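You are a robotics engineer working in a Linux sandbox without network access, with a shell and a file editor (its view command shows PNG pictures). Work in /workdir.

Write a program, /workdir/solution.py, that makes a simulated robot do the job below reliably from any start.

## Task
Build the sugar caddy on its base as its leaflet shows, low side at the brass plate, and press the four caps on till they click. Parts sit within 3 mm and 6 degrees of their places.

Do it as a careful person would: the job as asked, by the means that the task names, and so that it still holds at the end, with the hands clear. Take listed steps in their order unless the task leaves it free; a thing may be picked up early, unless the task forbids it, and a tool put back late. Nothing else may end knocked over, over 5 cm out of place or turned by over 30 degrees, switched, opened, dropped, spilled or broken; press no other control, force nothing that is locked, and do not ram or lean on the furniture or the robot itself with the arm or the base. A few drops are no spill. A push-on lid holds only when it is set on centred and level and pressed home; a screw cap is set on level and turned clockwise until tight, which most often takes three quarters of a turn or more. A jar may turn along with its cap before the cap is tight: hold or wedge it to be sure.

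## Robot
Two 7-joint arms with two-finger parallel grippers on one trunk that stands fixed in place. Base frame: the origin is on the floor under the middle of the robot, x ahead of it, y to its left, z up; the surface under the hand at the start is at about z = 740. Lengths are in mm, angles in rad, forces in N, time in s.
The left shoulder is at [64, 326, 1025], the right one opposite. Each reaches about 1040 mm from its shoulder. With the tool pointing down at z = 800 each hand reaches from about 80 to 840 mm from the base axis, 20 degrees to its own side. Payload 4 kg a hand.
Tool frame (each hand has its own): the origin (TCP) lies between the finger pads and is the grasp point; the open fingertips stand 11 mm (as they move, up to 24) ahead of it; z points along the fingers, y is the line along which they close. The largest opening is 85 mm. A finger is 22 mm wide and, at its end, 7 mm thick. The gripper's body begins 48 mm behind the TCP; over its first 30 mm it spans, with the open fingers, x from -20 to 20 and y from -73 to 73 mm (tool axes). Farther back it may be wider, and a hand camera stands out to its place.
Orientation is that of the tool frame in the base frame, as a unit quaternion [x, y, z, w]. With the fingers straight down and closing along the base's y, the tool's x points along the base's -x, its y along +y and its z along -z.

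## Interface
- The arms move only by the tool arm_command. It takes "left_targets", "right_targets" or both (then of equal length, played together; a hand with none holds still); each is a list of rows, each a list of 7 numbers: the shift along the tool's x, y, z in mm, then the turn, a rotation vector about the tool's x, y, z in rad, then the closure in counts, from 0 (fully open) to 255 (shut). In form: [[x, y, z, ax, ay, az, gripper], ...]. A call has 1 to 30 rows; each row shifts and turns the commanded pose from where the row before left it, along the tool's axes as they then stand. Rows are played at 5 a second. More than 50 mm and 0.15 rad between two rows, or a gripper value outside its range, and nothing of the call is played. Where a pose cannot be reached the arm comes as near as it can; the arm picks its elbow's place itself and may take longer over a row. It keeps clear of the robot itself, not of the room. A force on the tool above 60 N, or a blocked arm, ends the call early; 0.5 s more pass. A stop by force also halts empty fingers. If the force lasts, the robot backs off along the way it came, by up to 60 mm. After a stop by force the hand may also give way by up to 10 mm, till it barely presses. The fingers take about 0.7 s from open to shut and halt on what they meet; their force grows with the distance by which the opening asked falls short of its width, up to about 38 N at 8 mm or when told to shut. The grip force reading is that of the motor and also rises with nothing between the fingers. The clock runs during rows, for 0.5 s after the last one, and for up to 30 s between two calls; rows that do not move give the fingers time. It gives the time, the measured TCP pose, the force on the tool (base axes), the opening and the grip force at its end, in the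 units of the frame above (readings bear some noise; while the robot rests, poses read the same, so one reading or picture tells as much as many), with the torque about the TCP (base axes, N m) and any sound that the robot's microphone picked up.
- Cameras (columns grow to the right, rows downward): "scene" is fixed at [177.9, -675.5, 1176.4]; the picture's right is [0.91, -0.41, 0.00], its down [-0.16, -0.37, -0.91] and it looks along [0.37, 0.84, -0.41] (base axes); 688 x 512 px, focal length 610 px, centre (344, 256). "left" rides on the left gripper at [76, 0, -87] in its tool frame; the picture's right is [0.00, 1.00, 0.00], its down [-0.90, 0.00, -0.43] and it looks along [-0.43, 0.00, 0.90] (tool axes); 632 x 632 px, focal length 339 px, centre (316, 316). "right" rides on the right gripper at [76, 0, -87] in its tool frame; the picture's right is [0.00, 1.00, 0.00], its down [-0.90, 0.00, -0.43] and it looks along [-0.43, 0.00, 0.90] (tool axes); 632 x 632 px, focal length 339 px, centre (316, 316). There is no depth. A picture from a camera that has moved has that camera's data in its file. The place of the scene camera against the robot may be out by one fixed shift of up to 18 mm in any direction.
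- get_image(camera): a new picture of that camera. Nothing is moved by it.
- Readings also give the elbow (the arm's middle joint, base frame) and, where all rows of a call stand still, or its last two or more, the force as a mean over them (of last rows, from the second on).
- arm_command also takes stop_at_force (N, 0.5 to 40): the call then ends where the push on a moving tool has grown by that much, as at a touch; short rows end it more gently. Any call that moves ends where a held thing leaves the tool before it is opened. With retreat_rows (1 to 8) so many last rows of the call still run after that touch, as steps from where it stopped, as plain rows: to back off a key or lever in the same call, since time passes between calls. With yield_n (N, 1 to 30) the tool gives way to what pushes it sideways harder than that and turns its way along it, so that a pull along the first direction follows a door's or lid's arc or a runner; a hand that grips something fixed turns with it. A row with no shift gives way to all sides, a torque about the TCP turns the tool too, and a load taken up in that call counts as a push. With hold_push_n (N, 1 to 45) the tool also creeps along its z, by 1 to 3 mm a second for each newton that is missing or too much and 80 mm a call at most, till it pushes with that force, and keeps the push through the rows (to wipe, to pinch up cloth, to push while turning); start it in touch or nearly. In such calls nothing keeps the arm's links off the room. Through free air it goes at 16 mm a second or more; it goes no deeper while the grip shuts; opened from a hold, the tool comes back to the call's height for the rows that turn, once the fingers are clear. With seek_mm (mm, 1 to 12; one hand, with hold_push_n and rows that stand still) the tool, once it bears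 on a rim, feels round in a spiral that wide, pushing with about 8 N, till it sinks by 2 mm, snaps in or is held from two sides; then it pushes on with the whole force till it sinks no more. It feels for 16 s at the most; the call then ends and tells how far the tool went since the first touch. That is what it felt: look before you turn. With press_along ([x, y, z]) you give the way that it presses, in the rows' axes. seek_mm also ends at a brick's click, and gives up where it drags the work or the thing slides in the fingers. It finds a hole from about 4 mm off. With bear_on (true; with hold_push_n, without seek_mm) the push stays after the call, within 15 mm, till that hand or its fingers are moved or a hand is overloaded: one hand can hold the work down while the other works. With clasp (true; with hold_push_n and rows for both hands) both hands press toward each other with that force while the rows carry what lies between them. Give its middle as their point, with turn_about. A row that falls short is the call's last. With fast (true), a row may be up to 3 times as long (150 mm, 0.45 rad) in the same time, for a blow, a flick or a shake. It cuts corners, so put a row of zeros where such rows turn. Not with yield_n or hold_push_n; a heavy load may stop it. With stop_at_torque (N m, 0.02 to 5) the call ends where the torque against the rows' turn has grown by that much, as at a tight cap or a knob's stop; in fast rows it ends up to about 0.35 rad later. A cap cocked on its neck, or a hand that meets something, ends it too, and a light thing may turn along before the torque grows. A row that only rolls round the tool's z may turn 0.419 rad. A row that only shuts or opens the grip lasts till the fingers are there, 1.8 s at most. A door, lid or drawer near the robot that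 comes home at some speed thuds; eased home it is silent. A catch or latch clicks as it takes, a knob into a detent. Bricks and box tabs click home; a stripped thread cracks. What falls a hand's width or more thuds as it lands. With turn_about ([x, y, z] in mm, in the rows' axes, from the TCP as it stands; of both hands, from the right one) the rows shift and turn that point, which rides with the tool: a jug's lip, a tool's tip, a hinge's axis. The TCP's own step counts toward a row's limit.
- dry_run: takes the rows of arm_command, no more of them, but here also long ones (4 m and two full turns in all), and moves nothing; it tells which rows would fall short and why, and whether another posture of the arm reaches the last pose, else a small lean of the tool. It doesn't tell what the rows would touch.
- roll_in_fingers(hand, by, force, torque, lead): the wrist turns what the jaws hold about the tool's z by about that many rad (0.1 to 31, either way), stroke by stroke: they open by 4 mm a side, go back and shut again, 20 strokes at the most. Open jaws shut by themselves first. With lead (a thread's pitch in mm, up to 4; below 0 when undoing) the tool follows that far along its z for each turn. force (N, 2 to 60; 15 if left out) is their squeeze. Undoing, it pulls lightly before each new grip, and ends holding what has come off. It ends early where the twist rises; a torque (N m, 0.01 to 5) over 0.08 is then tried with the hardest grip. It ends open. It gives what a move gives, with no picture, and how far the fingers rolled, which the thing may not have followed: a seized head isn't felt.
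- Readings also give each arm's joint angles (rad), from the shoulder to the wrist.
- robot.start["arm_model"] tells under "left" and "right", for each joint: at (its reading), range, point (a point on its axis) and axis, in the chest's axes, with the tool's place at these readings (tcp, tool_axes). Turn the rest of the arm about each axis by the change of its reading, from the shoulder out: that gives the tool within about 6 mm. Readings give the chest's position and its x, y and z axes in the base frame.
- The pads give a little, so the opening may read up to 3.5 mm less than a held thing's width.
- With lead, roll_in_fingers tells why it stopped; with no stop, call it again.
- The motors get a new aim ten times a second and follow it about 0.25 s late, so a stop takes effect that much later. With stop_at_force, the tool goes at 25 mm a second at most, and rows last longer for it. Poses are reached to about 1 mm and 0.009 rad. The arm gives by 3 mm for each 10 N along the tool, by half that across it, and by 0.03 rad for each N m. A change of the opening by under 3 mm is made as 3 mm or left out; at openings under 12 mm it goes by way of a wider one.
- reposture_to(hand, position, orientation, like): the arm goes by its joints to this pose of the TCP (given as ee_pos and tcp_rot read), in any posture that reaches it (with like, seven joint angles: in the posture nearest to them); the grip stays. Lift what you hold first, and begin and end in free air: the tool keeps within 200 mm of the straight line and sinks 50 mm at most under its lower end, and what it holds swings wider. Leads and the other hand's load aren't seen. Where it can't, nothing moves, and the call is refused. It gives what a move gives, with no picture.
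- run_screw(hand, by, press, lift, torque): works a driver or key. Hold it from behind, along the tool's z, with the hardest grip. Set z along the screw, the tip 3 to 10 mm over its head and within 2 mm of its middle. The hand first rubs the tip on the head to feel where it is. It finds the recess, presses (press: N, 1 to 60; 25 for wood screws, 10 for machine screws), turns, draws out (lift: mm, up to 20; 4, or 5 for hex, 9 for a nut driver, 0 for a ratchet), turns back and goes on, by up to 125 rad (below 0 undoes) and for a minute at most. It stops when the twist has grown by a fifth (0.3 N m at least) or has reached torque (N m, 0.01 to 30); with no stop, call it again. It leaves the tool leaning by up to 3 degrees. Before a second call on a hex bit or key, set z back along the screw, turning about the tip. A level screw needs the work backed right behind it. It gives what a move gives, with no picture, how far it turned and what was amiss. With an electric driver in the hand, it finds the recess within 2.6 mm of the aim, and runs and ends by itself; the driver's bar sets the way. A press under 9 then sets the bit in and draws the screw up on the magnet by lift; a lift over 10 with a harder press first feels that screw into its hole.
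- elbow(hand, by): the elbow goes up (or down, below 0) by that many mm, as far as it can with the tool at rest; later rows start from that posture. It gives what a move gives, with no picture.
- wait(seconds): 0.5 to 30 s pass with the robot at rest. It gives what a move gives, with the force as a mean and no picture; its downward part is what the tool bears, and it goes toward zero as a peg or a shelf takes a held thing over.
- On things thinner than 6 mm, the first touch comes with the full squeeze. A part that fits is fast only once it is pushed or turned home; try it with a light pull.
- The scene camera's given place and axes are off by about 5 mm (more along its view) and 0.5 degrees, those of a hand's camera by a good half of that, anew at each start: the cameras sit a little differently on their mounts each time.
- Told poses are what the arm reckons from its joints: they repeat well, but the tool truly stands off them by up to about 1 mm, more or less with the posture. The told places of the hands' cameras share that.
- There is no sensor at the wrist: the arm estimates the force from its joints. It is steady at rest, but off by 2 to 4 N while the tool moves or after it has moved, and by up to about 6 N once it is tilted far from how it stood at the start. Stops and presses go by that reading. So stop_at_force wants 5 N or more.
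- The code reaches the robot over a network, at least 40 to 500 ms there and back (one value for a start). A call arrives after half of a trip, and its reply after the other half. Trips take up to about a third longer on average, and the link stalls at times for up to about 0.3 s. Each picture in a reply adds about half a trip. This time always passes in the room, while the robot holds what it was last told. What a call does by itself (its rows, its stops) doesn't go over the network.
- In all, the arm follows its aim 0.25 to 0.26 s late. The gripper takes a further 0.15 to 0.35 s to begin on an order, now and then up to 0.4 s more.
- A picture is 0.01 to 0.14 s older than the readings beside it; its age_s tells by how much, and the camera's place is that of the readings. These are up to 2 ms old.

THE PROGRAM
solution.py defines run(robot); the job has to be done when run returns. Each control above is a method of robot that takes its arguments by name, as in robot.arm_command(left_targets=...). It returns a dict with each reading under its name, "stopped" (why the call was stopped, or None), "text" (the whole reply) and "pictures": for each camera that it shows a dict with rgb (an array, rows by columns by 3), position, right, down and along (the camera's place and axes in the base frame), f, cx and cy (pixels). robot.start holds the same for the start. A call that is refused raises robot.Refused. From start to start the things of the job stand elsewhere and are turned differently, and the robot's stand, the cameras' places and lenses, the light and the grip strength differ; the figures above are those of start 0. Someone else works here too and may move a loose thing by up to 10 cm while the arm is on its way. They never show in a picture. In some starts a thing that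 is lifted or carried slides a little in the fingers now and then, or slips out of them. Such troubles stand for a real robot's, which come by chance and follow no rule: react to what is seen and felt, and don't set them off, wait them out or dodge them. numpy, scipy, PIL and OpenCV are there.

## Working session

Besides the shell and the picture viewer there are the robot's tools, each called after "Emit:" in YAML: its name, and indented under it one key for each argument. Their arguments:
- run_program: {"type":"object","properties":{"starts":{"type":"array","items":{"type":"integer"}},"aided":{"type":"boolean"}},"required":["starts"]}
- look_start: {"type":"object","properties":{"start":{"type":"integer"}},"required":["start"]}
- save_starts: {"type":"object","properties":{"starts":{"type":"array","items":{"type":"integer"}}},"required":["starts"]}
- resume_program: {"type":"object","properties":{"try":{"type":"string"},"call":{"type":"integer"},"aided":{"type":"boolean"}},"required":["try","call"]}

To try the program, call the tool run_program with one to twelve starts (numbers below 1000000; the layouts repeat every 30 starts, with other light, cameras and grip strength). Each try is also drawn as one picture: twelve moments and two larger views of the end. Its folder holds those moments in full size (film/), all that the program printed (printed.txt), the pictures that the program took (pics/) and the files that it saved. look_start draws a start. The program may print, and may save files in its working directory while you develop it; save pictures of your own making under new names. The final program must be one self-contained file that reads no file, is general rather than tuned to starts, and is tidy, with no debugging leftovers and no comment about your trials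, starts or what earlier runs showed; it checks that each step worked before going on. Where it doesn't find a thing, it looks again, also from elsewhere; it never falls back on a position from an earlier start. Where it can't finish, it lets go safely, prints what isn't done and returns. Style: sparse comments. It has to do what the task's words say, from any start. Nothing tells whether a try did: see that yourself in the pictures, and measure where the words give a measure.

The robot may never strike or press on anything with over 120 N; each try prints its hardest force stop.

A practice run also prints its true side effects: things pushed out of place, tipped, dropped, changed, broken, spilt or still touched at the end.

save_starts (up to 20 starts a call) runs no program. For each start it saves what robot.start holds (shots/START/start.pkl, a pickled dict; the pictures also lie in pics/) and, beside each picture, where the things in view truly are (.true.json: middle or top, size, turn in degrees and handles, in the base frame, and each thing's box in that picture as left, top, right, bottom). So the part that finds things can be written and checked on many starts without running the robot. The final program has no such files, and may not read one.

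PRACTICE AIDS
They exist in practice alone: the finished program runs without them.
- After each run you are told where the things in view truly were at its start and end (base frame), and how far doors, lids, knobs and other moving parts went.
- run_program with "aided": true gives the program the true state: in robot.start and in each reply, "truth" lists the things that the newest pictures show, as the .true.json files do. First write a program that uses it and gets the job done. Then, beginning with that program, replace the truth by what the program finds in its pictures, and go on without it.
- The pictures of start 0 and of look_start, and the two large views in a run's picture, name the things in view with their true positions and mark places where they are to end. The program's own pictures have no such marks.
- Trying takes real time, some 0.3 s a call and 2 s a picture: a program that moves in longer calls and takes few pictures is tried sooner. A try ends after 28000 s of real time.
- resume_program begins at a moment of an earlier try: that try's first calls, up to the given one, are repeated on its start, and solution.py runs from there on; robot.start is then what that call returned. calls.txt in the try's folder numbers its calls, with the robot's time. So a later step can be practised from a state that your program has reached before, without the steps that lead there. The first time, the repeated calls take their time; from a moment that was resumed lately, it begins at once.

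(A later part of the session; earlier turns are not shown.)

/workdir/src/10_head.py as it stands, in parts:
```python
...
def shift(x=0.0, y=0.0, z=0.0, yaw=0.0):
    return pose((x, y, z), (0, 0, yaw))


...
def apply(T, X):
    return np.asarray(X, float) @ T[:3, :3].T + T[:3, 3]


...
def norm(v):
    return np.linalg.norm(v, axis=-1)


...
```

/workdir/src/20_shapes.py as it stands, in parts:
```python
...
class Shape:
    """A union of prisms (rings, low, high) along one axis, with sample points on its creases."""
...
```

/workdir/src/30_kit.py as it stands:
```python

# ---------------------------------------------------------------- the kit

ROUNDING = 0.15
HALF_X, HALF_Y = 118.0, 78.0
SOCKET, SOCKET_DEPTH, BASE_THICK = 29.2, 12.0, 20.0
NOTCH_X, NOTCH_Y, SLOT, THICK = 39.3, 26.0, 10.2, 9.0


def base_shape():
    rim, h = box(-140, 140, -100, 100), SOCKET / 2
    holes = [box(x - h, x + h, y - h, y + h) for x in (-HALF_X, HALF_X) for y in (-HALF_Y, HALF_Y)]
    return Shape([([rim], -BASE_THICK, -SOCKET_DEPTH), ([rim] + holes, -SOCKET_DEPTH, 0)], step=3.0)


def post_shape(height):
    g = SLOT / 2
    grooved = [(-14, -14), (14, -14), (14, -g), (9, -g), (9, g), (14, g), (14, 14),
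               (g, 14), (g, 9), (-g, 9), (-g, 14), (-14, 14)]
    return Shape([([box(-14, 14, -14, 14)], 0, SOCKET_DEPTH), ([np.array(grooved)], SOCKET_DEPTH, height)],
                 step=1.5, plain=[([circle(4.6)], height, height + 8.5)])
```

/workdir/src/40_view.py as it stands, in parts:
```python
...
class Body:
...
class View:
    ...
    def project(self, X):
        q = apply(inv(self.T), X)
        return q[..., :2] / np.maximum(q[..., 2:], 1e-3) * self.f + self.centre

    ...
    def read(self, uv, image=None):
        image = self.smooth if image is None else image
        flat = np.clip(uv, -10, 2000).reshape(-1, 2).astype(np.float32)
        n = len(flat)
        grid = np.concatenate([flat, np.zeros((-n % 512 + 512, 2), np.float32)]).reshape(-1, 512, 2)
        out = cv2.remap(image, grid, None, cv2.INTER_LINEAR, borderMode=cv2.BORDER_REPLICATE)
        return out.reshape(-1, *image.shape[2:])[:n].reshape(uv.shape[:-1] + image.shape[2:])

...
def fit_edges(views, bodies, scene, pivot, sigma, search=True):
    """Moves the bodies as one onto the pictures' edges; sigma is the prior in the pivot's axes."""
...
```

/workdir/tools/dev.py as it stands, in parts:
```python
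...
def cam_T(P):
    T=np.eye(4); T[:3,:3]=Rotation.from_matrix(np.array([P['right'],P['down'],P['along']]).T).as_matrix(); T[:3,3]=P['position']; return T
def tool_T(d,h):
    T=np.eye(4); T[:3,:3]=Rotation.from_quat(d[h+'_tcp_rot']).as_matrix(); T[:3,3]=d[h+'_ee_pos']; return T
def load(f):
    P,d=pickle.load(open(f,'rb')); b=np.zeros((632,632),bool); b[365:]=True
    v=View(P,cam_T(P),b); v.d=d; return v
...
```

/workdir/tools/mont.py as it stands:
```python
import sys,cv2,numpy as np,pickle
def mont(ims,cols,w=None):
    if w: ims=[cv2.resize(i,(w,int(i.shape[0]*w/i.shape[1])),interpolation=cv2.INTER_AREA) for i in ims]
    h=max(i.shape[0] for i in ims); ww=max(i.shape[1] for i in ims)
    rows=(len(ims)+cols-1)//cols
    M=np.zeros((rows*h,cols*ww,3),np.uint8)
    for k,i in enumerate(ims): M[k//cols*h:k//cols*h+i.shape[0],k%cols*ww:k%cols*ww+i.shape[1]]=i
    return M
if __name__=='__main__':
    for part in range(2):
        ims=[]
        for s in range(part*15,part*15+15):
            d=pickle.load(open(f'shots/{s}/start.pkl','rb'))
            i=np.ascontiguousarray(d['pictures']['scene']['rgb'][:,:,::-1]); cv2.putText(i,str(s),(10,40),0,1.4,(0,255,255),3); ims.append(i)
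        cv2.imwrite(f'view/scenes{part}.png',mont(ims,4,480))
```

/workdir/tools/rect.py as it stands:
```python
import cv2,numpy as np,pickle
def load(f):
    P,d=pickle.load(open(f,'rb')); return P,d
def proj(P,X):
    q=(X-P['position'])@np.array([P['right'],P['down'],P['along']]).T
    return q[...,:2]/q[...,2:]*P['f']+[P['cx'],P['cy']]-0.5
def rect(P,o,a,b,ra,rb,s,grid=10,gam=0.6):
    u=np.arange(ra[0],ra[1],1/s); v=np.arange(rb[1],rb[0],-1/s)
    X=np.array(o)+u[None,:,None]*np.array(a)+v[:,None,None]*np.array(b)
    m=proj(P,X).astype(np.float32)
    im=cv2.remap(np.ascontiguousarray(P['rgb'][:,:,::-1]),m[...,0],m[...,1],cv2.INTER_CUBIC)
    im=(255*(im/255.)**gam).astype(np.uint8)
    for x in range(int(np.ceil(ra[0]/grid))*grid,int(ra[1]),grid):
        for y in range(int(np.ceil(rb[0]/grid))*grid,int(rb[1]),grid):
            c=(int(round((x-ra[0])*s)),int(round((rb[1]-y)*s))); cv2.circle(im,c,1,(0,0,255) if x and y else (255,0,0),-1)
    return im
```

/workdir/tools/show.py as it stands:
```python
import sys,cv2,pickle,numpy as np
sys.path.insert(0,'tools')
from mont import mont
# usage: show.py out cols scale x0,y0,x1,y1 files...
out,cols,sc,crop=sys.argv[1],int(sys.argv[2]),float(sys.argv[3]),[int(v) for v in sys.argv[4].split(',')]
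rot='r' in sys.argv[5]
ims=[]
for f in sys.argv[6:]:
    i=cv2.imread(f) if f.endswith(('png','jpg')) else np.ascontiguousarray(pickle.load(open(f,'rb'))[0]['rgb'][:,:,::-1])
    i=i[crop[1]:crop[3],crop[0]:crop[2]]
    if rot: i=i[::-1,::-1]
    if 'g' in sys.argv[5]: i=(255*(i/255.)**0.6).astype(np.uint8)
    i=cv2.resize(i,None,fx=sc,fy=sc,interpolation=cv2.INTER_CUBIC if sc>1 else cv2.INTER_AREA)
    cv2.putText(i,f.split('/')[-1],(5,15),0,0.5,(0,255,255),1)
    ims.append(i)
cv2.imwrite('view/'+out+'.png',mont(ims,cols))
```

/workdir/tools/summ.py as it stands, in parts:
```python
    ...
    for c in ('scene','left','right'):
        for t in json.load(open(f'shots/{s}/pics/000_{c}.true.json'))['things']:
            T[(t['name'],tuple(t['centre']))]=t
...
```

Emit:
run_program:
  starts: [0]

```text
start 0: the program ran to its end; ended at 80 s after 83 calls; force stops 0; side effects: none; picture: runs/006_start0/film.png
truly, at the start (base frame, mm): caddy base middle [500.0, 128.0, 750.0], turned -90.0 degrees; short post middle [333.0, 384.0, 776.0], turned 105.0 degrees; short post middle [339.0, -2.0, 776.0], turned 170.0 degrees; tall post middle [639.0, 220.0, 792.0], turned 18.0 degrees; tall post middle [326.0, 97.0, 792.0], turned -170.0 degrees; low front board middle [505.0, 512.0, 775.0], turned 0.0 degrees; tall back board middle [505.0, 416.0, 791.0], turned 0.0 degrees; long divider middle [505.0, 464.0, 777.0], turned 0.0 degrees; long divider middle [505.0, 368.0, 777.0], turned 0.0 degrees; sloped end board middle [560.0, -68.0, 790.0], turned 0.0 degrees; sloped end board middle [560.0, -164.0, 790.0], turned 0.0 degrees; sloped divider middle [560.0, -116.0, 791.0], turned 0.0 degrees; sloped divider middle [560.0, -212.0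, 791.0], turned 0.0 degrees; brass post cap middle [391.0, -121.0, 747.0], turned -102.0 degrees; brass post cap middle [364.0, -247.0, 747.0], turned -174.0 degrees; brass post cap middle [410.0, -62.0, 747.0], turned -23.0 degrees
truly, at the end (base frame, mm): caddy base middle [500.0, 128.0, 750.0], turned -90.0 degrees; short post middle [333.0, 384.0, 776.0], turned 105.0 degrees; short post middle [339.0, -2.0, 776.0], turned 170.0 degrees; tall post middle [639.0, 220.0, 792.0], turned 18.0 degrees; tall post middle [326.0, 97.0, 792.0], turned -170.0 degrees; low front board middle [505.0, 512.0, 775.0], turned 0.0 degrees; tall back board middle [505.0, 416.0, 791.0], turned 0.0 degrees; long divider middle [505.0, 464.0, 777.0], turned 0.0 degrees; long divider middle [505.0, 368.0, 777.0], turned 0.0 degrees; sloped end board middle [560.0, -68.0, 790.0], turned 0.0 degrees; sloped end board middle [560.0, -164.0, 790.0], turned 0.0 degrees; sloped divider middle [560.0, -116.0, 791.0], turned 0.0 degrees; sloped divider middle [560.0, -212.0, 791.0], turned 0.0 degrees; brass post cap middle [391.0, -121.0, 747.0], turned -102.0 degrees; brass post cap middle [364.0, -247.0, 747.0], turned -174.0 degrees; brass post cap middle [410.0, -62.0, 747.0], turned -23.0 degrees
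7.5 810.   -8.    2.   -8. ] [0.9, 0.8, 1.2] 28.4 None
left go [500 128 900] err [ 0.2 -0.2  0.5] [ 0. -0.  0.] None F [1.4, -0.1, -0.9] t 29.6 []
grip 0 85.2 0.0 30.4
   pic g000 [ 0.2 -0.5  0.1] [0. 0. 0.] ['taken'] 4
grip 60 65.2 0.0 32.9
   pic g060 [ 0.2 -0.5  0.1] [0. 0. 0.] ['taken'] 4
grip 100 52.5 0.0 35.3
   pic g100 [ 0.2 -0.5  0.1] [0. 0. 0.] ['taken'] 4
grip 130 41.2 0.1 37.9
   pic g130 [ 0.2 -0.5  0.1] [0. 0. 0.] ['taken'] 4
grip 160 32.5 0.1 40.1
   pic g160 [ 0.2 -0.5  0.1] [0. 0. 0.] ['taken'] 4
grip 180 25.2 0.1 42.5
   pic g180 [ 0.2 -0.5  0.1] [0. 0. 0.] ['taken'] 4
grip 200 18.5 0.0 45.0
   pic g200 [ 0.2 -0.5  0.1] [0. 0. 0.] ['taken'] 4
grip 215 13.2 0.1 47.2
   pic g215 [ 0.2 -0.5  0.1] [0. 0. 0.] ['taken'] 4
grip 230 8.5 0.0 49.6
   pic g230 [ 0.2 -0.5  0.1] [0. 0. 0.] ['taken'] 4
grip 255 0.0 30.9 51.9
   pic g255 [ 0.2 -0.5  0.1] [0. 0. 0.] ['taken'] 4
left go [500 128 930] err [ 1.1 -0.5  0.7] [0. 0. 0.] None F [1.6, 0.5, -0.6] t 53.9 []
right go [ 480 -150  960] err [-0.6 -0.6  0.6] [-0.  0.  0.] None F [-0.4, 1.1, -0.8] t 56.3 []
grip 255 0.0 30.7 57.0
right go [500 -60 980] err [-0.4 -0.2 -0.4] [ 0. -0. -0.] None F [-0.3, -0.1, -2.7] t 60.6 []
   pic side255 [ 0.   0.5 -0.4] [ 0. -0. -0.] ['taken'] 4
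grip 200 18.0 0.1 63.2
right go [500 -60 980] err [ 0.   0.5 -0.5] [ 0. -0. -0.] None F [-0.6, 0.3, -2.7] t 64.0 []
   pic side200 [ 0.   0.5 -0.5] [ 0. -0. -0.] ['taken'] 4
grip 130 42.0 0.0 66.5
right go [500 -60 980] err [ 0.   0.5 -0.5] [ 0. -0. -0.] None F [-0.4, 0.1, -2.6] t 67.3 []
   pic side130 [ 0.   0.5 -0.5] [ 0. -0. -0.] ['taken'] 4
grip 0 85.2 0.0 70.4
right go [500 -60 980] err [ 0.   0.5 -0.5] [ 0. -0. -0.] None F [-0.8, 0.3, -2.6] t 71.2 []
   pic side000 [ 0.   0.5 -0.5] [ 0. -0. -0.] ['taken'] 4
left go [500 128 930] err [-0.1 -0.6 -0.1] [ 0.  -0.   0.2] None F [1.4, 0.4, -0.3] t 75.6 []
   pic side_cam [ 0.   0.5 -0.5] [ 0. -0. -0.] ['taken'] 4
grip 200 18.0 0.1 78.4
   pic side_cam200 [ 0.   0.5 -0.5] [ 0. -0. -0.] ['taken'] 4
{'stopped': None, 'text': 'every row is in reach', 'every row is in reach': '', 'pictures': {}}
{'stopped': None, 'text': 'left hand would fall short: row 1, 2 (row 1: joint 6, 7 at its end (1 is at the shoulder); short by 1.0 mm and 0.995 rad; another posture of the arm reaches the last pose)', 'left hand would fall short': 'row 1, 2 (row 1: joint 6, 7 at its end (1 is at the shoulder); short by 1.0 mm and 0.995 rad; another posture of the arm reaches the last pose)', 'pictures': {}}
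```

```bash
cd /workdir; r=runs/006_start0; head -26 $r/printed.txt; python3 tools/show.py a 5 0.6 0,300,632,632 g $r/g*.pkl; python3 tools/show.py b 3 1 0,0,632,480 rg $r/side*.pkl; python3 -c "
import cv2,numpy as np
a=cv2.imread('view/a.png');b=cv2.imread('view/b.png');cv2.imwrite('view/a.png',np.vstack([a[:,:1895],b[:,:1895]]))"
```

```text
right go [ 450 -350 1050] err [ 0.6  1.  -1. ] [ 0.002  0.002 -0.   ] None F [-0.3, 2.1, 0.3] t 2.6 []
left go [500 128 900] err [0.2 0.4 0.6] [ 0.    -0.002  0.   ] None F [1.6, 1.0, -0.3] t 5.1 []
[0, 0, 0, 0, 0, 0] [-0.4 -0.8  0.   0.   0.   2. ] [499.7 127.5 900.4   0.   -2.    2. ] [1.8, 1.6, 0.4] 7.8
[0.3, 0, 0, 0, 0, 0] [ 0.   0.   0.1  0.  -0.  -2. ] [499.7 127.5 900.5   0.   -2.    0. ] [1.7, 1.4, 0.4] 8.6
[0.3, 0, 0, 0, 0, 0] [0. 0. 0. 0. 0. 0.] [499.7 127.5 900.5   0.   -2.    0. ] [1.9, 1.4, 0.4] 9.4
[0.3, 0, 0, 0, 0, 0] [-1.   0.5  0.   0.   0.   2. ] [498.7 128.  900.5   0.   -2.    2. ] [1.6, 1.2, 0.9] 10.2
[0, 0.5, 0, 0, 0, 0] [ 0.  -0.1  0.   0.  -0.  -2. ] [498.7 127.9 900.5   0.   -2.    0. ] [1.6, 1.3, 0.7] 10.9
[0, 0.5, 0, 0, 0, 0] [ 0.5  0.9 -0.1  0.   0.   0. ] [499.2 128.8 900.4   0.   -2.    0. ] [1.2, 0.6, 0.6] 11.8
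[0, -1, 0, 0, 0, 0] [-0.3 -1.1  0.1  0.   0.   0. ] [498.9 127.7 900.5   0.   -2.    0. ] [1.4, 1.3, 0.9] 12.6
[0, 0, 0, 0, 0, 0.003] [0.  0.1 0.  0.  0.  0. ] [498.9 127.8 900.5   0.   -2.    0. ] [1.2, 1.5, 0.9] 13.4
[0, 0, 0, 0, 0, 0.003] [ 0.  0.  0.  0.  0. -8.] [498.9 127.8 900.5   0.   -2.   -8. ] [1.0, 0.9, 0.3] 14.2
[0, 0, 0, 0.003, 0, 0] [0. 0. 0. 0. 0. 0.] [498.9 127.8 900.5   0.   -2.   -8. ] [0.9, 0.9, 0.3] 15.0
[0, 0, 0, 0, 0.003, 0] [ 0.1  0.1  0.  -8.   4.   0. ] [499.  127.9 900.5  -8.    2.   -8. ] [1.7, 0.9, -0.8] 15.8
[2, 0, 0, 0, 0, 0] [-1.6 -0.5 -0.2  0.   0.   0. ] [497.4 127.4 900.3  -8.    2.   -8. ] [1.7, 0.6, -0.4] 16.7
[-2, 0, 0, 0, 0, 0] [1.3 0.6 0.  0.  0.  0. ] [498.7 128.  900.3  -8.    2.   -8. ] [1.9, 0.4, -0.2] 17.5
[0, 0, 5, 0, 0, 0] [ 0.3 -0.1 -5.4 -0.   2.   2. ] [499.  127.9 894.9  -8.    4.   -6. ] [1.4, 0.7, 0.4] 18.2
[0, 0, 5, 0, 0, 0] [ 0.  -0.5 -4.9  0.  -2.  -2. ] [499.  127.4 890.   -8.    2.   -8. ] [0.2, 0.7, 0.9] 19.1
[0, 0, 10, 0, 0, 0] [ 0.2  0.6 -9.7  0.   0.   0. ] [499.2 128.  880.3  -8.    2.   -8. ] [1.9, 0.0, 1.1] 19.8
[0, 0, 20, 0, 0, 0] [ -1.1  -0.8 -20.7   0.    0.    0. ] [498.1 127.2 859.6  -8.    2.   -8. ] [1.5, 0.9, 0.2] 20.6
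[0, 0, 20, 0, 0, 0] [  0.4   0.7 -20.4   0.    0.    0. ] [498.5 127.9 839.2  -8.    2.   -8. ] [1.0, 0.5, 0.7] 21.4
[0, 0, -30, 0, 0, 0] [ 0.  -0.2 31.1 -0.  -2.  -0. ] [498.5 127.7 870.3  -8.    0.   -8. ] [1.8, 1.1, -0.4] 22.2
[0, 0, -30, 0, 0, 0] [ 0.6  0.5 30.   0.   0.   0. ] [499.1 128.2 900.3  -8.    0.   -8. ] [1.6, 0.3, 0.2] 23.0
slow [ -0.3  -0.6 -30.1   0.    2.    0. ] [498.8 127.6 870.2  -8.    2.   -8. ] [1.4, -0.1, 1.1] 24.8 None
slow [  0.   -0.4 -30.3   0.    0.    0. ] [498.8 127.2 839.9  -8.    2.   -8. ] [1.5, -0.1, 0.6] 26.6 None
slow [ -0.7   0.3 -29.9   0.    0.    0. ] [498.1 127.5 810.   -8.    2.   -8. ] [0.9, 0.8, 1.2] 28.4 None
left go [500 128 900] err [ 0.2 -0.2  0.5] [ 0. -0.  0.] None F [1.4, -0.1, -0.9] t 29.6 []
```

View /workdir/view/a.png

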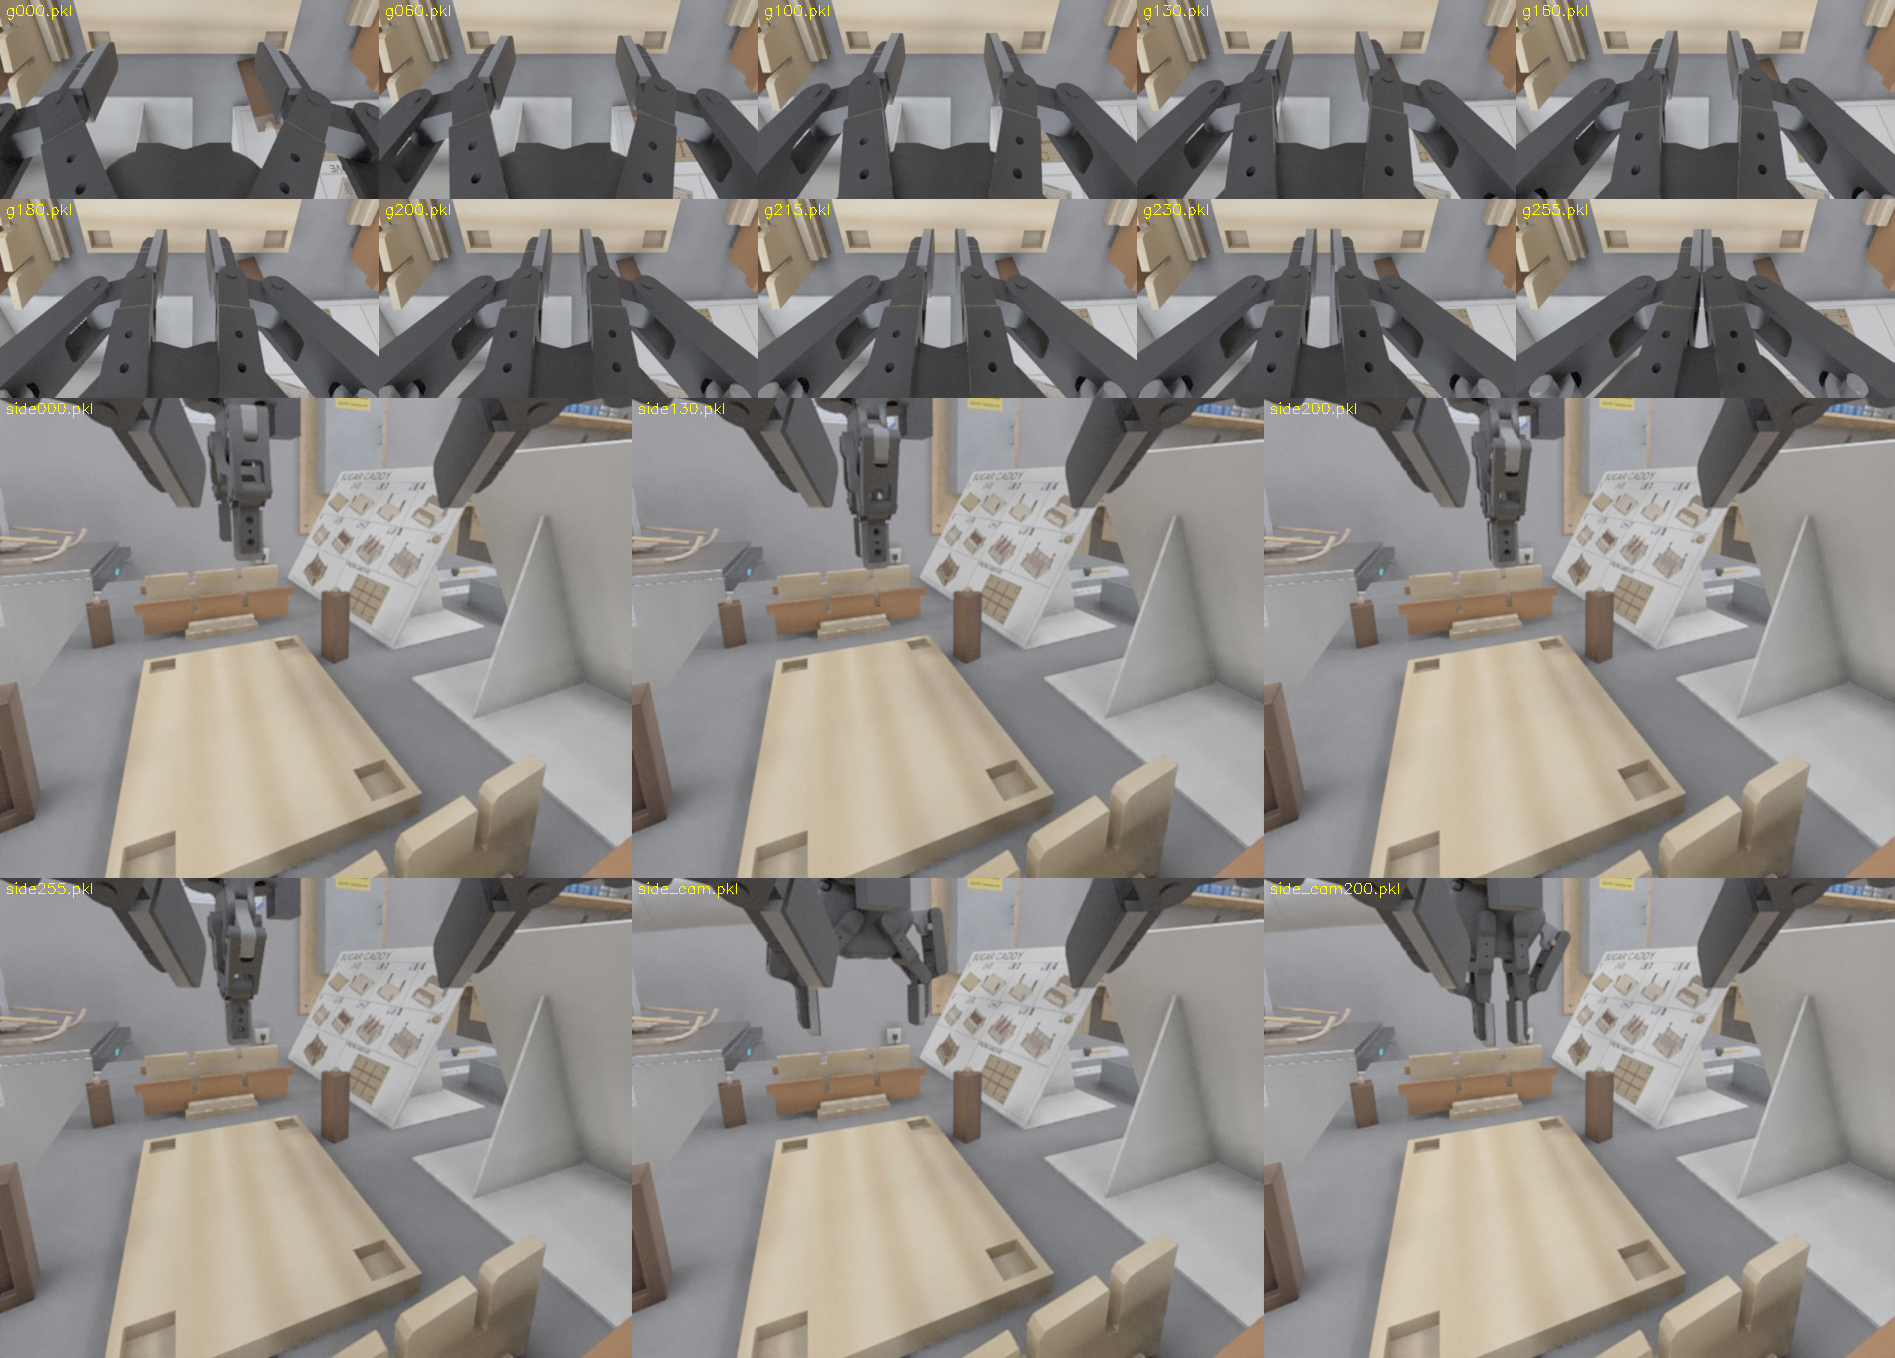

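```bash
cd /workdir; cat >> src/30_kit.py <<'E'

def top_line(half, height, slope, notches, floor):
    """A board's top edge from +x to -x, with chamfered notches."""
    g, c = SLOT / 2, 3.0
    line = [(half, height + slope * half)]
    for x in notches:
        line += [(x + g + c, height + slope * (x + g + c)), (x + g, height + slope * (x + g) - c), (x + g, floor),
                 (x - g, floor), (x - g, height + slope * (x - g) - c), (x - g - c, height + slope * (x - g - c))]
    return line + [(-half, height - slope * half)]


def foot_line(half, slots=(), depth=0.0):
    """A board's lower edge from -x to +x, with chamfered corners and slots."""
    g, c = SLOT / 2, 2.0
    line = [(-half, c), (c - half, 0)]
    for x in slots:
        line += [(x - g - c, 0), (x - g, c), (x - g, depth), (x + g, depth), (x + g, c), (x + g + c, 0)]
    return line + [(half - c, 0), (half, c)]


def board(outline):
    return Shape([([np.array(outline, float)], -THICK / 2, THICK / 2)], axis=1)


SLOPE = 32 / (2 * HALF_Y)
SHAPES = {
    "base": base_shape(),
    "short post": post_shape(64.0),
    "tall post": post_shape(96.0),
    "front board": board(foot_line(108.5) + top_line(108.5, 46, 0, (NOTCH_X, -NOTCH_X), 32)),
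    "back board": board(foot_line(108.5) + top_line(108.5, 78, 0, (NOTCH_X, -NOTCH_X), 64)),
    "end board": board(foot_line(68.5) + top_line(68.5, 62, SLOPE, (NOTCH_Y, -NOTCH_Y), 36)),
    "long divider": board([(-122.5, 36), (-112.5, 36)] + foot_line(112.5) + [(112.5, 36), (122.5, 36)]
                          + top_line(122.5, 50, 0, (NOTCH_X, -NOTCH_X), 25)),
    "sloped divider": board([(-82.5, 32), (-72.5, 32)] + foot_line(72.5, (-NOTCH_Y, NOTCH_Y), 25)
                            + [(72.5, 64), (82.5, 64)] + top_line(82.5, 62, SLOPE, (), 0)),
}
E
cat > /tmp/t2.py <<'E'
exec(open('tools/dev.py').read())
from rect import rect
M=[]
for s in range(30):
    d=pickle.load(open(f'shots/{s}/start.pkl','rb'))
    for h in('left','right'):
        T=np.eye(4); T[:3,:3]=np.array(d['arm_model'][h]['tool_axes']).T; T[:3,3]=d[h+'_ee_pos']
        m=inv(T)@cam_T(d['pictures'][h]); M.append(np.r_[m[:3,3],m[:3,2],m[:3,0]])
print(np.round(np.mean(M,0),4),np.std(M,0)*1000)
r='runs/005_start1/'
def rackL(): return [Body(n,SHAPES[n],shift(405,y,752)) for n,y in(('long divider',368),('back board',416),('long divider',464),('front board',512))]
def rackR(): return [Body(n,SHAPES[n],shift(460,y,752)) for n,y in(('end board',-68),('sloped divider',-116),('end board',-164),('sloped divider',-212))]
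ims=[]
for n,mk,k in [('rack_top',rackL,None),('rack_side0',rackL,3),('rack_side1',rackL,None),('rack_side2',rackL,0),('rrack_top',rackR,None),('rrack_side0',rackR,3),('rrack_side1',rackR,0)]:
    v=load(r+n+'.pkl'); B=mk(); piv=B[0].T.copy()
    f=fit_edges([v],B,[],piv,[3,3,3,.01,.01,.015]); print(n,f.move,round(f.support,2),f.count)
    if k is not None:
        b=B[k]; side=np.sign(apply(inv(b.T),v.T[:3,3])[1]); P=pickle.load(open(r+n+'.pkl','rb'))[0]
        o=apply(b.T,[0,4.5*side,0]); h=b.shape.high
        sc=7.3
        im=rect(P,o,b.T[:3,0],b.T[:3,2],(-128,128) if h[0]>100 else (-90,90),(-14,h[2]+5),sc if h[0]>100 else 5.2)
        s_=sc if h[0]>100 else 5.2; x0=-128 if h[0]>100 else -90
        a=b.shape.prisms[0][0]; cv2.polylines(im,[np.c_[(a[:,0]-x0)*s_,(h[2]+5-a[:,1])*s_].round().astype(np.int32)],True,(0,255,0),1)
        ims.append(im)
def pad(i,w): return np.pad(i,((0,0),(0,w-i.shape[1]),(0,0)))
ims=ims[:2]+[mont(ims[2:],2)]; w=max(i.shape[1] for i in ims)
cv2.imwrite('view/a.png',np.vstack([pad(i,w) for i in ims]))
E
python3 /tmp/t2.py
```

```text
[ 76.334  -0.043 -86.702  -0.43   -0.      0.903   0.      1.      0.   ] [603.263 550.384 304.119   0.826   0.854   0.393   0.752   0.006   0.933]
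rack_top [ 2.466  1.711  2.88   0.004 -0.001  0.006] 0.94 1800
rack_side0 [ 3.564  0.444  3.368 -0.001  0.002  0.006] 0.88 1129
rack_side1 [ 3.415 -0.561  3.72  -0.    -0.001  0.007] 0.88 1632
rack_side2 [-1.978 -0.547  3.281  0.003 -0.001  0.005] 0.87 1270
rrack_top [ 1.274 -3.927  3.474 -0.002  0.005 -0.   ] 0.81 1289
rrack_side0 [ 4.936 -2.709  1.974 -0.004  0.004 -0.005] 0.86 1042
rrack_side1 [-3.13   2.832  3.277 -0.001  0.005 -0.003] 0.83 929
```

View /workdir/view/a.png

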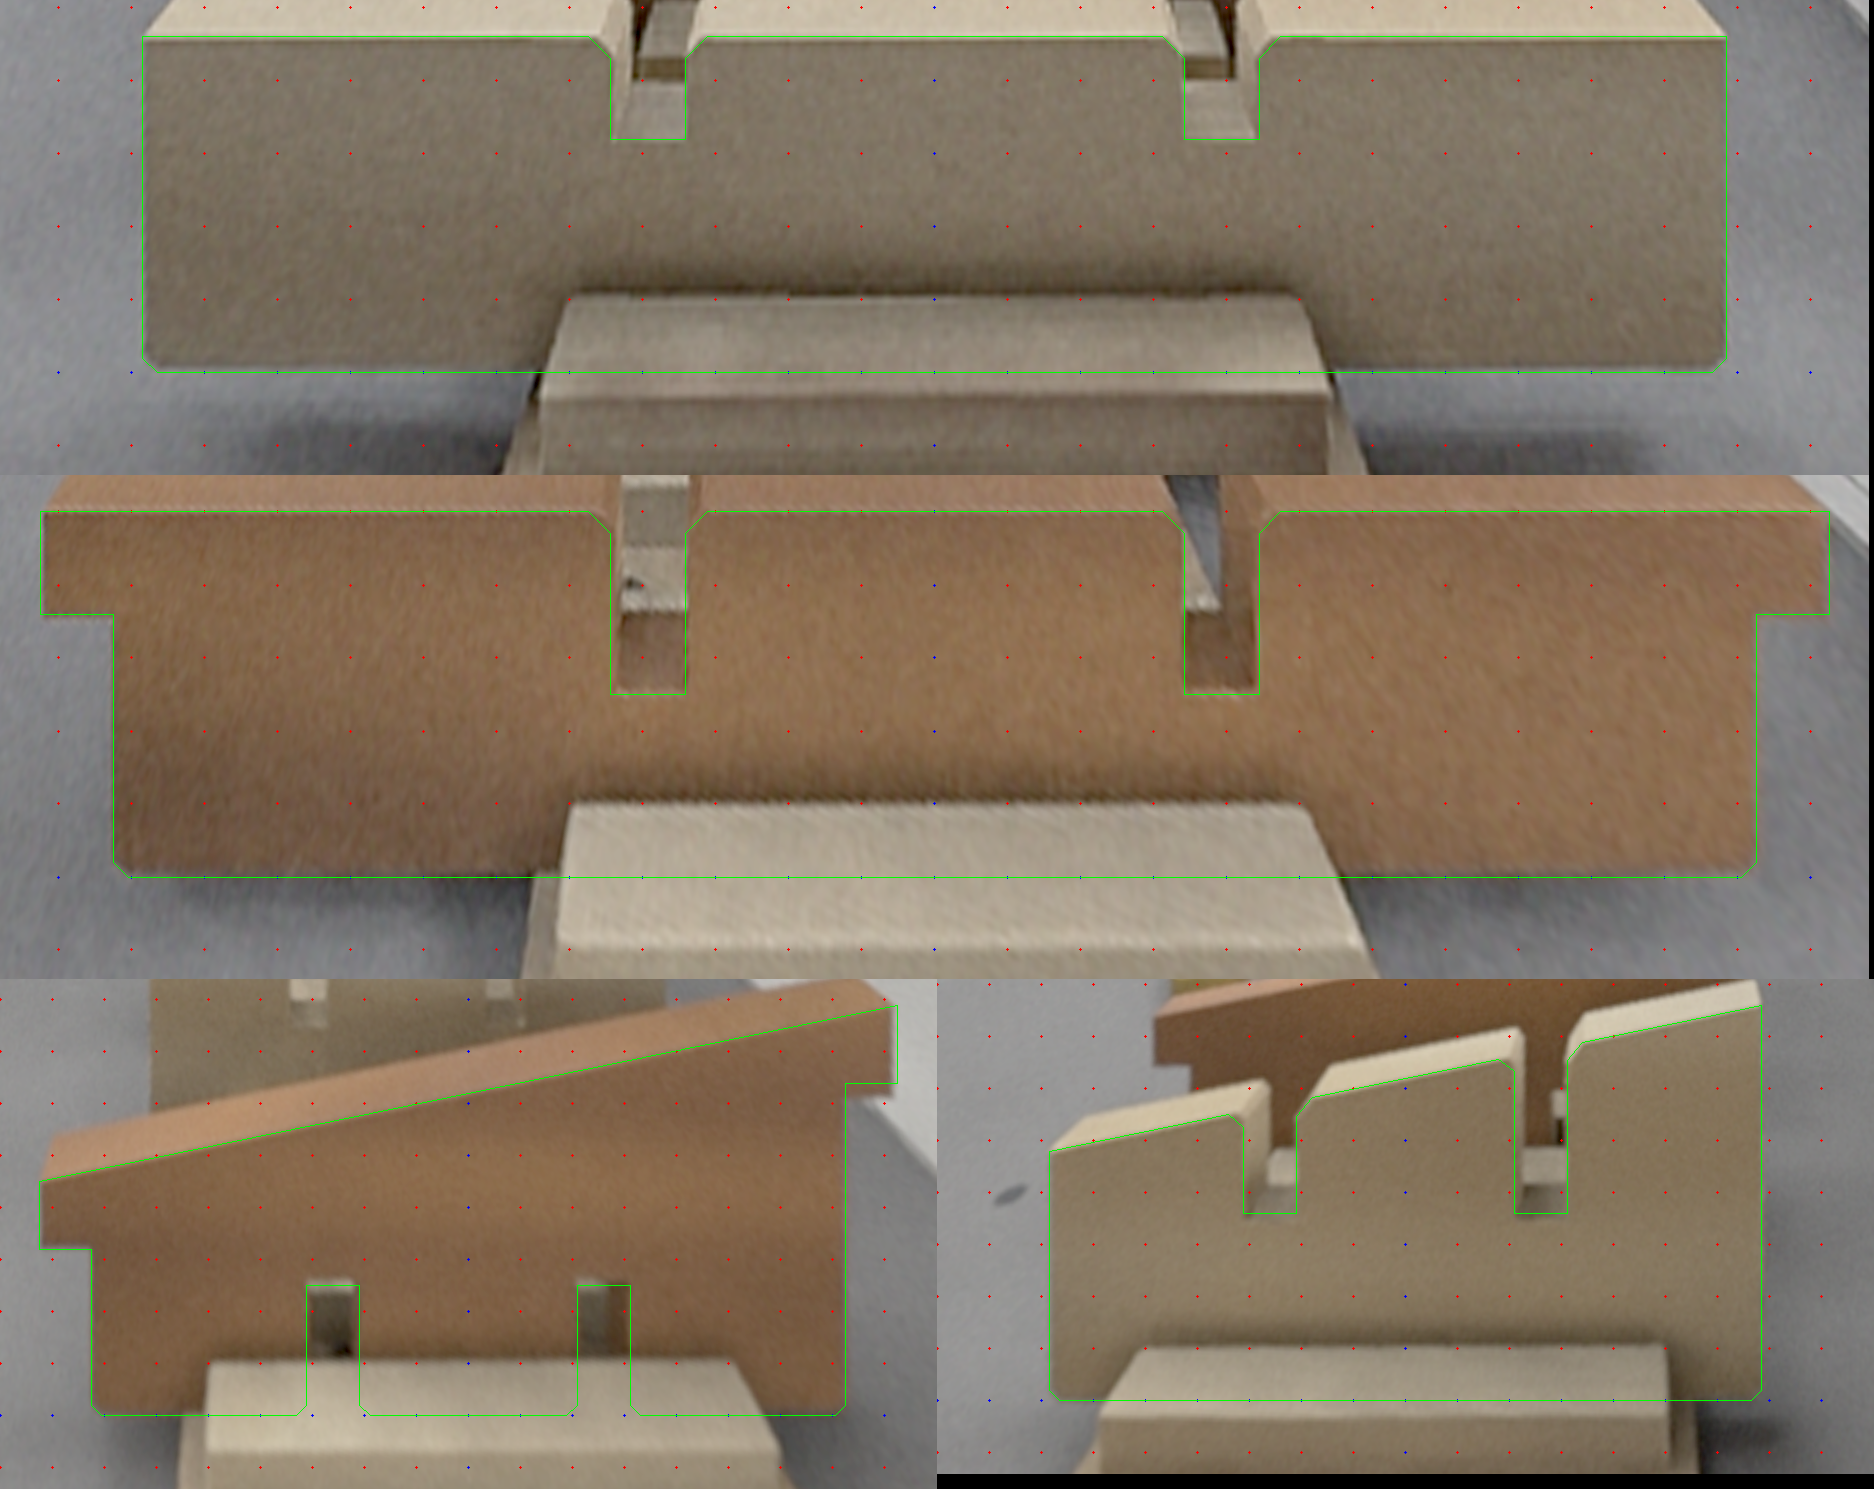

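```bash
cd /workdir; cat > /tmp/t3.py <<'E'
exec(open('tools/dev.py').read())
from rect import rect
import os
for r in ['runs/005_start1/','runs/006_start0/']:
  for f in sorted(glob.glob(r+'*.pkl'),key=os.path.getmtime):
    v=load(f); 
    h=min(('left','right'),key=lambda h:norm(np.array(v.d[h+'_ee_pos'])-v.T[:3,3]))
    if 'g1' in f or 'g2' in f or 'side1' in f or 'side2' in f: continue
    m=inv(tool_T(v.d,h))@v.T; print(f[-16:],h,m[:3,3],m[:3,2],m[:3,0], v.d.get('taken'))
r='runs/006_start0/'
ims=[]
for n in ['side_cam','side_cam200']:
    P,d=pickle.load(open(r+n+'.pkl','rb')); T=tool_T(d,'left')
    ims.append(rect(P,apply(T,[11,0,0]),T[:3,1],-T[:3,2],(-80,80),(-35,110),4))
P,d=pickle.load(open(r+'side000.pkl','rb')); T=tool_T(d,'left')
ims.append(rect(P,apply(T,[0,-20,0]),T[:3,0],-T[:3,2],(-50,110),(-35,110),4))
cv2.imwrite('view/a.png',mont(ims,3))
E
python3 /tmp/t3.py
```

```text
rt1/base_top.pkl left [ 76.332  -0.453 -86.609] [-0.432 -0.002  0.902] [-0.     1.     0.002] 
start1/sock0.pkl left [ 76.066  -0.323 -86.695] [-0.428 -0.     0.904] [0.002 1.    0.001] 
start1/sock1.pkl left [ 75.976  -0.523 -86.9  ] [-0.428 -0.     0.904] [0.001 1.    0.001] 
start1/plate.pkl left [ 76.022  -0.757 -86.849] [-0.429  0.001  0.903] [ 0.001  1.    -0.001] 
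rt1/tall_top.pkl left [ 76.046  -0.672 -86.294] [-0.432  0.     0.902] [0.002 1.    0.001] 
t1/short_top.pkl left [ 76.346  -0.673 -86.28 ] [-0.431 -0.     0.902] [0.002 1.    0.001] 
rt1/rack_top.pkl left [ 76.237  -0.616 -86.572] [-0.43  -0.001  0.903] [0.001 1.    0.001] 
1/rack_side0.pkl left [ 75.745   0.24  -86.066] [-0.43   0.001  0.903] [ 0.001  1.    -0.001] 
t1/tall_side.pkl left [ 76.86    0.082 -86.96 ] [-0.429  0.002  0.903] [ 0.002  1.    -0.001] 
t1/rrack_top.pkl right [ 75.834   0.384 -86.678] [-0.43  -0.001  0.903] [0.001 1.    0.001] 
/rrack_side0.pkl right [ 75.744  -0.442 -86.396] [-0.43   0.002  0.903] [ 0.002  1.    -0.001] 
art1/cap_top.pkl right [ 75.809   0.372 -86.963] [-0.429  0.001  0.903] [ 0.002  1.    -0.   ] 
rt1/cap_side.pkl right [ 75.769   0.382 -86.844] [-0.43  -0.     0.903] [-0.  1.  0.] 
_start0/g000.pkl left [ 77.   -0.2 -86.7] [-0.431  0.002  0.902] [ 0.001  1.    -0.001] 
_start0/g060.pkl left [ 77.   -0.2 -86.7] [-0.431  0.002  0.902] [ 0.001  1.    -0.001] 
art0/side000.pkl right [ 76.214  -0.082 -86.85 ] [-0.431 -0.002  0.902] [0.    1.    0.002] 
rt0/side_cam.pkl right [ 76.272  -0.119 -86.923] [-0.431 -0.002  0.902] [0.    1.    0.002] 
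/side_cam200.pkl right [ 76.214  -0.082 -86.85 ] [-0.431 -0.002  0.902] [0.    1.    0.002] 
```

View /workdir/view/a.png

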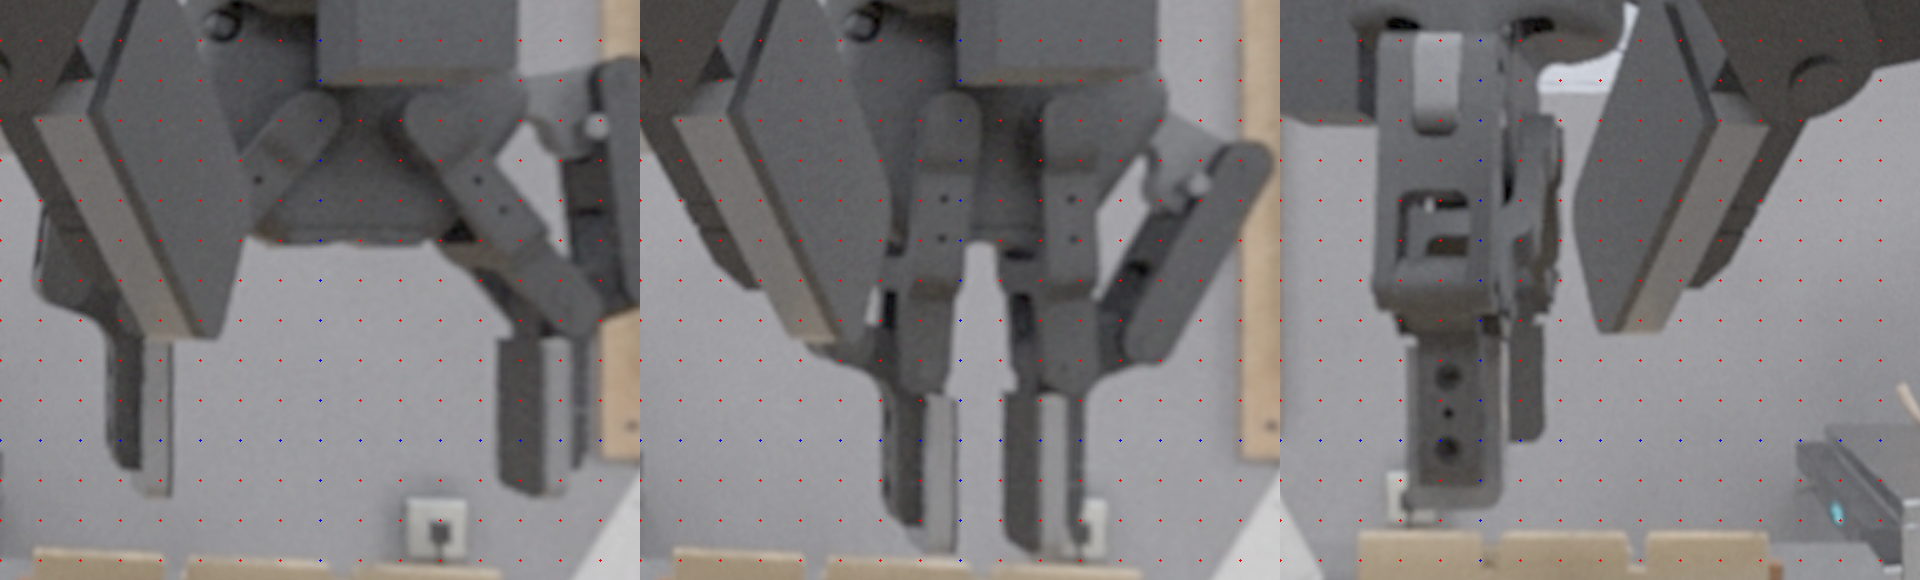

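```bash
cd /workdir; cat > /tmp/t4.py <<'E'
exec(open('tools/dev.py').read())
from rect import rect
v=load('runs/004_start1/leaf_all.pkl')
px=np.array([(154,213),(1240,202),(1276,987),(142,1030)])/2.4
uv=np.c_[631-px[:,0],479-px[:,1]]
def corners(p):
    x,y,a,w,l,t=p; T=shift(x,y,741,a)
    return apply(T,[(l*np.cos(t),w/2,l*np.sin(t)),(l*np.cos(t),-w/2,l*np.sin(t)),(0,-w/2,0),(0,w/2,0)])
s=least_squares(lambda p:(v.project(corners(p))-uv).ravel(),[590,380,0,400,300,.9]); print(s.x,s.fun,corners(s.x))
ims=[]
for s in range(30):
    d=pickle.load(open(f'shots/{s}/start.pkl','rb'))
    T={t['name']:t for c in('scene','left','right') for t in json.load(open(f'shots/{s}/pics/000_{c}.true.json'))['things']}
    x,y=T['low front board']['centre'][:2]
    a=rect(d['pictures']['left'],[x,y,740],[0,-1,0],[1,0,0],(-200,430),(40,330),0.45,100,0.8)
    b=rect(d['pictures']['right'],[x,y,740],[0,-1,0],[1,0,0],(430,900),(40,330),0.45,100,0.8)
    i=np.hstack([a,b]); cv2.putText(i,str(s),(3,125),0,.6,(0,255,255),2); ims.append(i)
cv2.imwrite('view/a.png',mont(ims,4))
E
python3 /tmp/t4.py
```

```text
[591.487 393.014   0.035 429.245 306.93    1.051] [-0.232  0.258 -0.277 -0.261  0.272  0.204  0.216 -0.203] [[ 736.36   612.881 1007.344]
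 [ 751.492  183.903 1007.344]
 [ 599.053  178.525  741.   ]
 [ 583.921  607.503  741.   ]]
```

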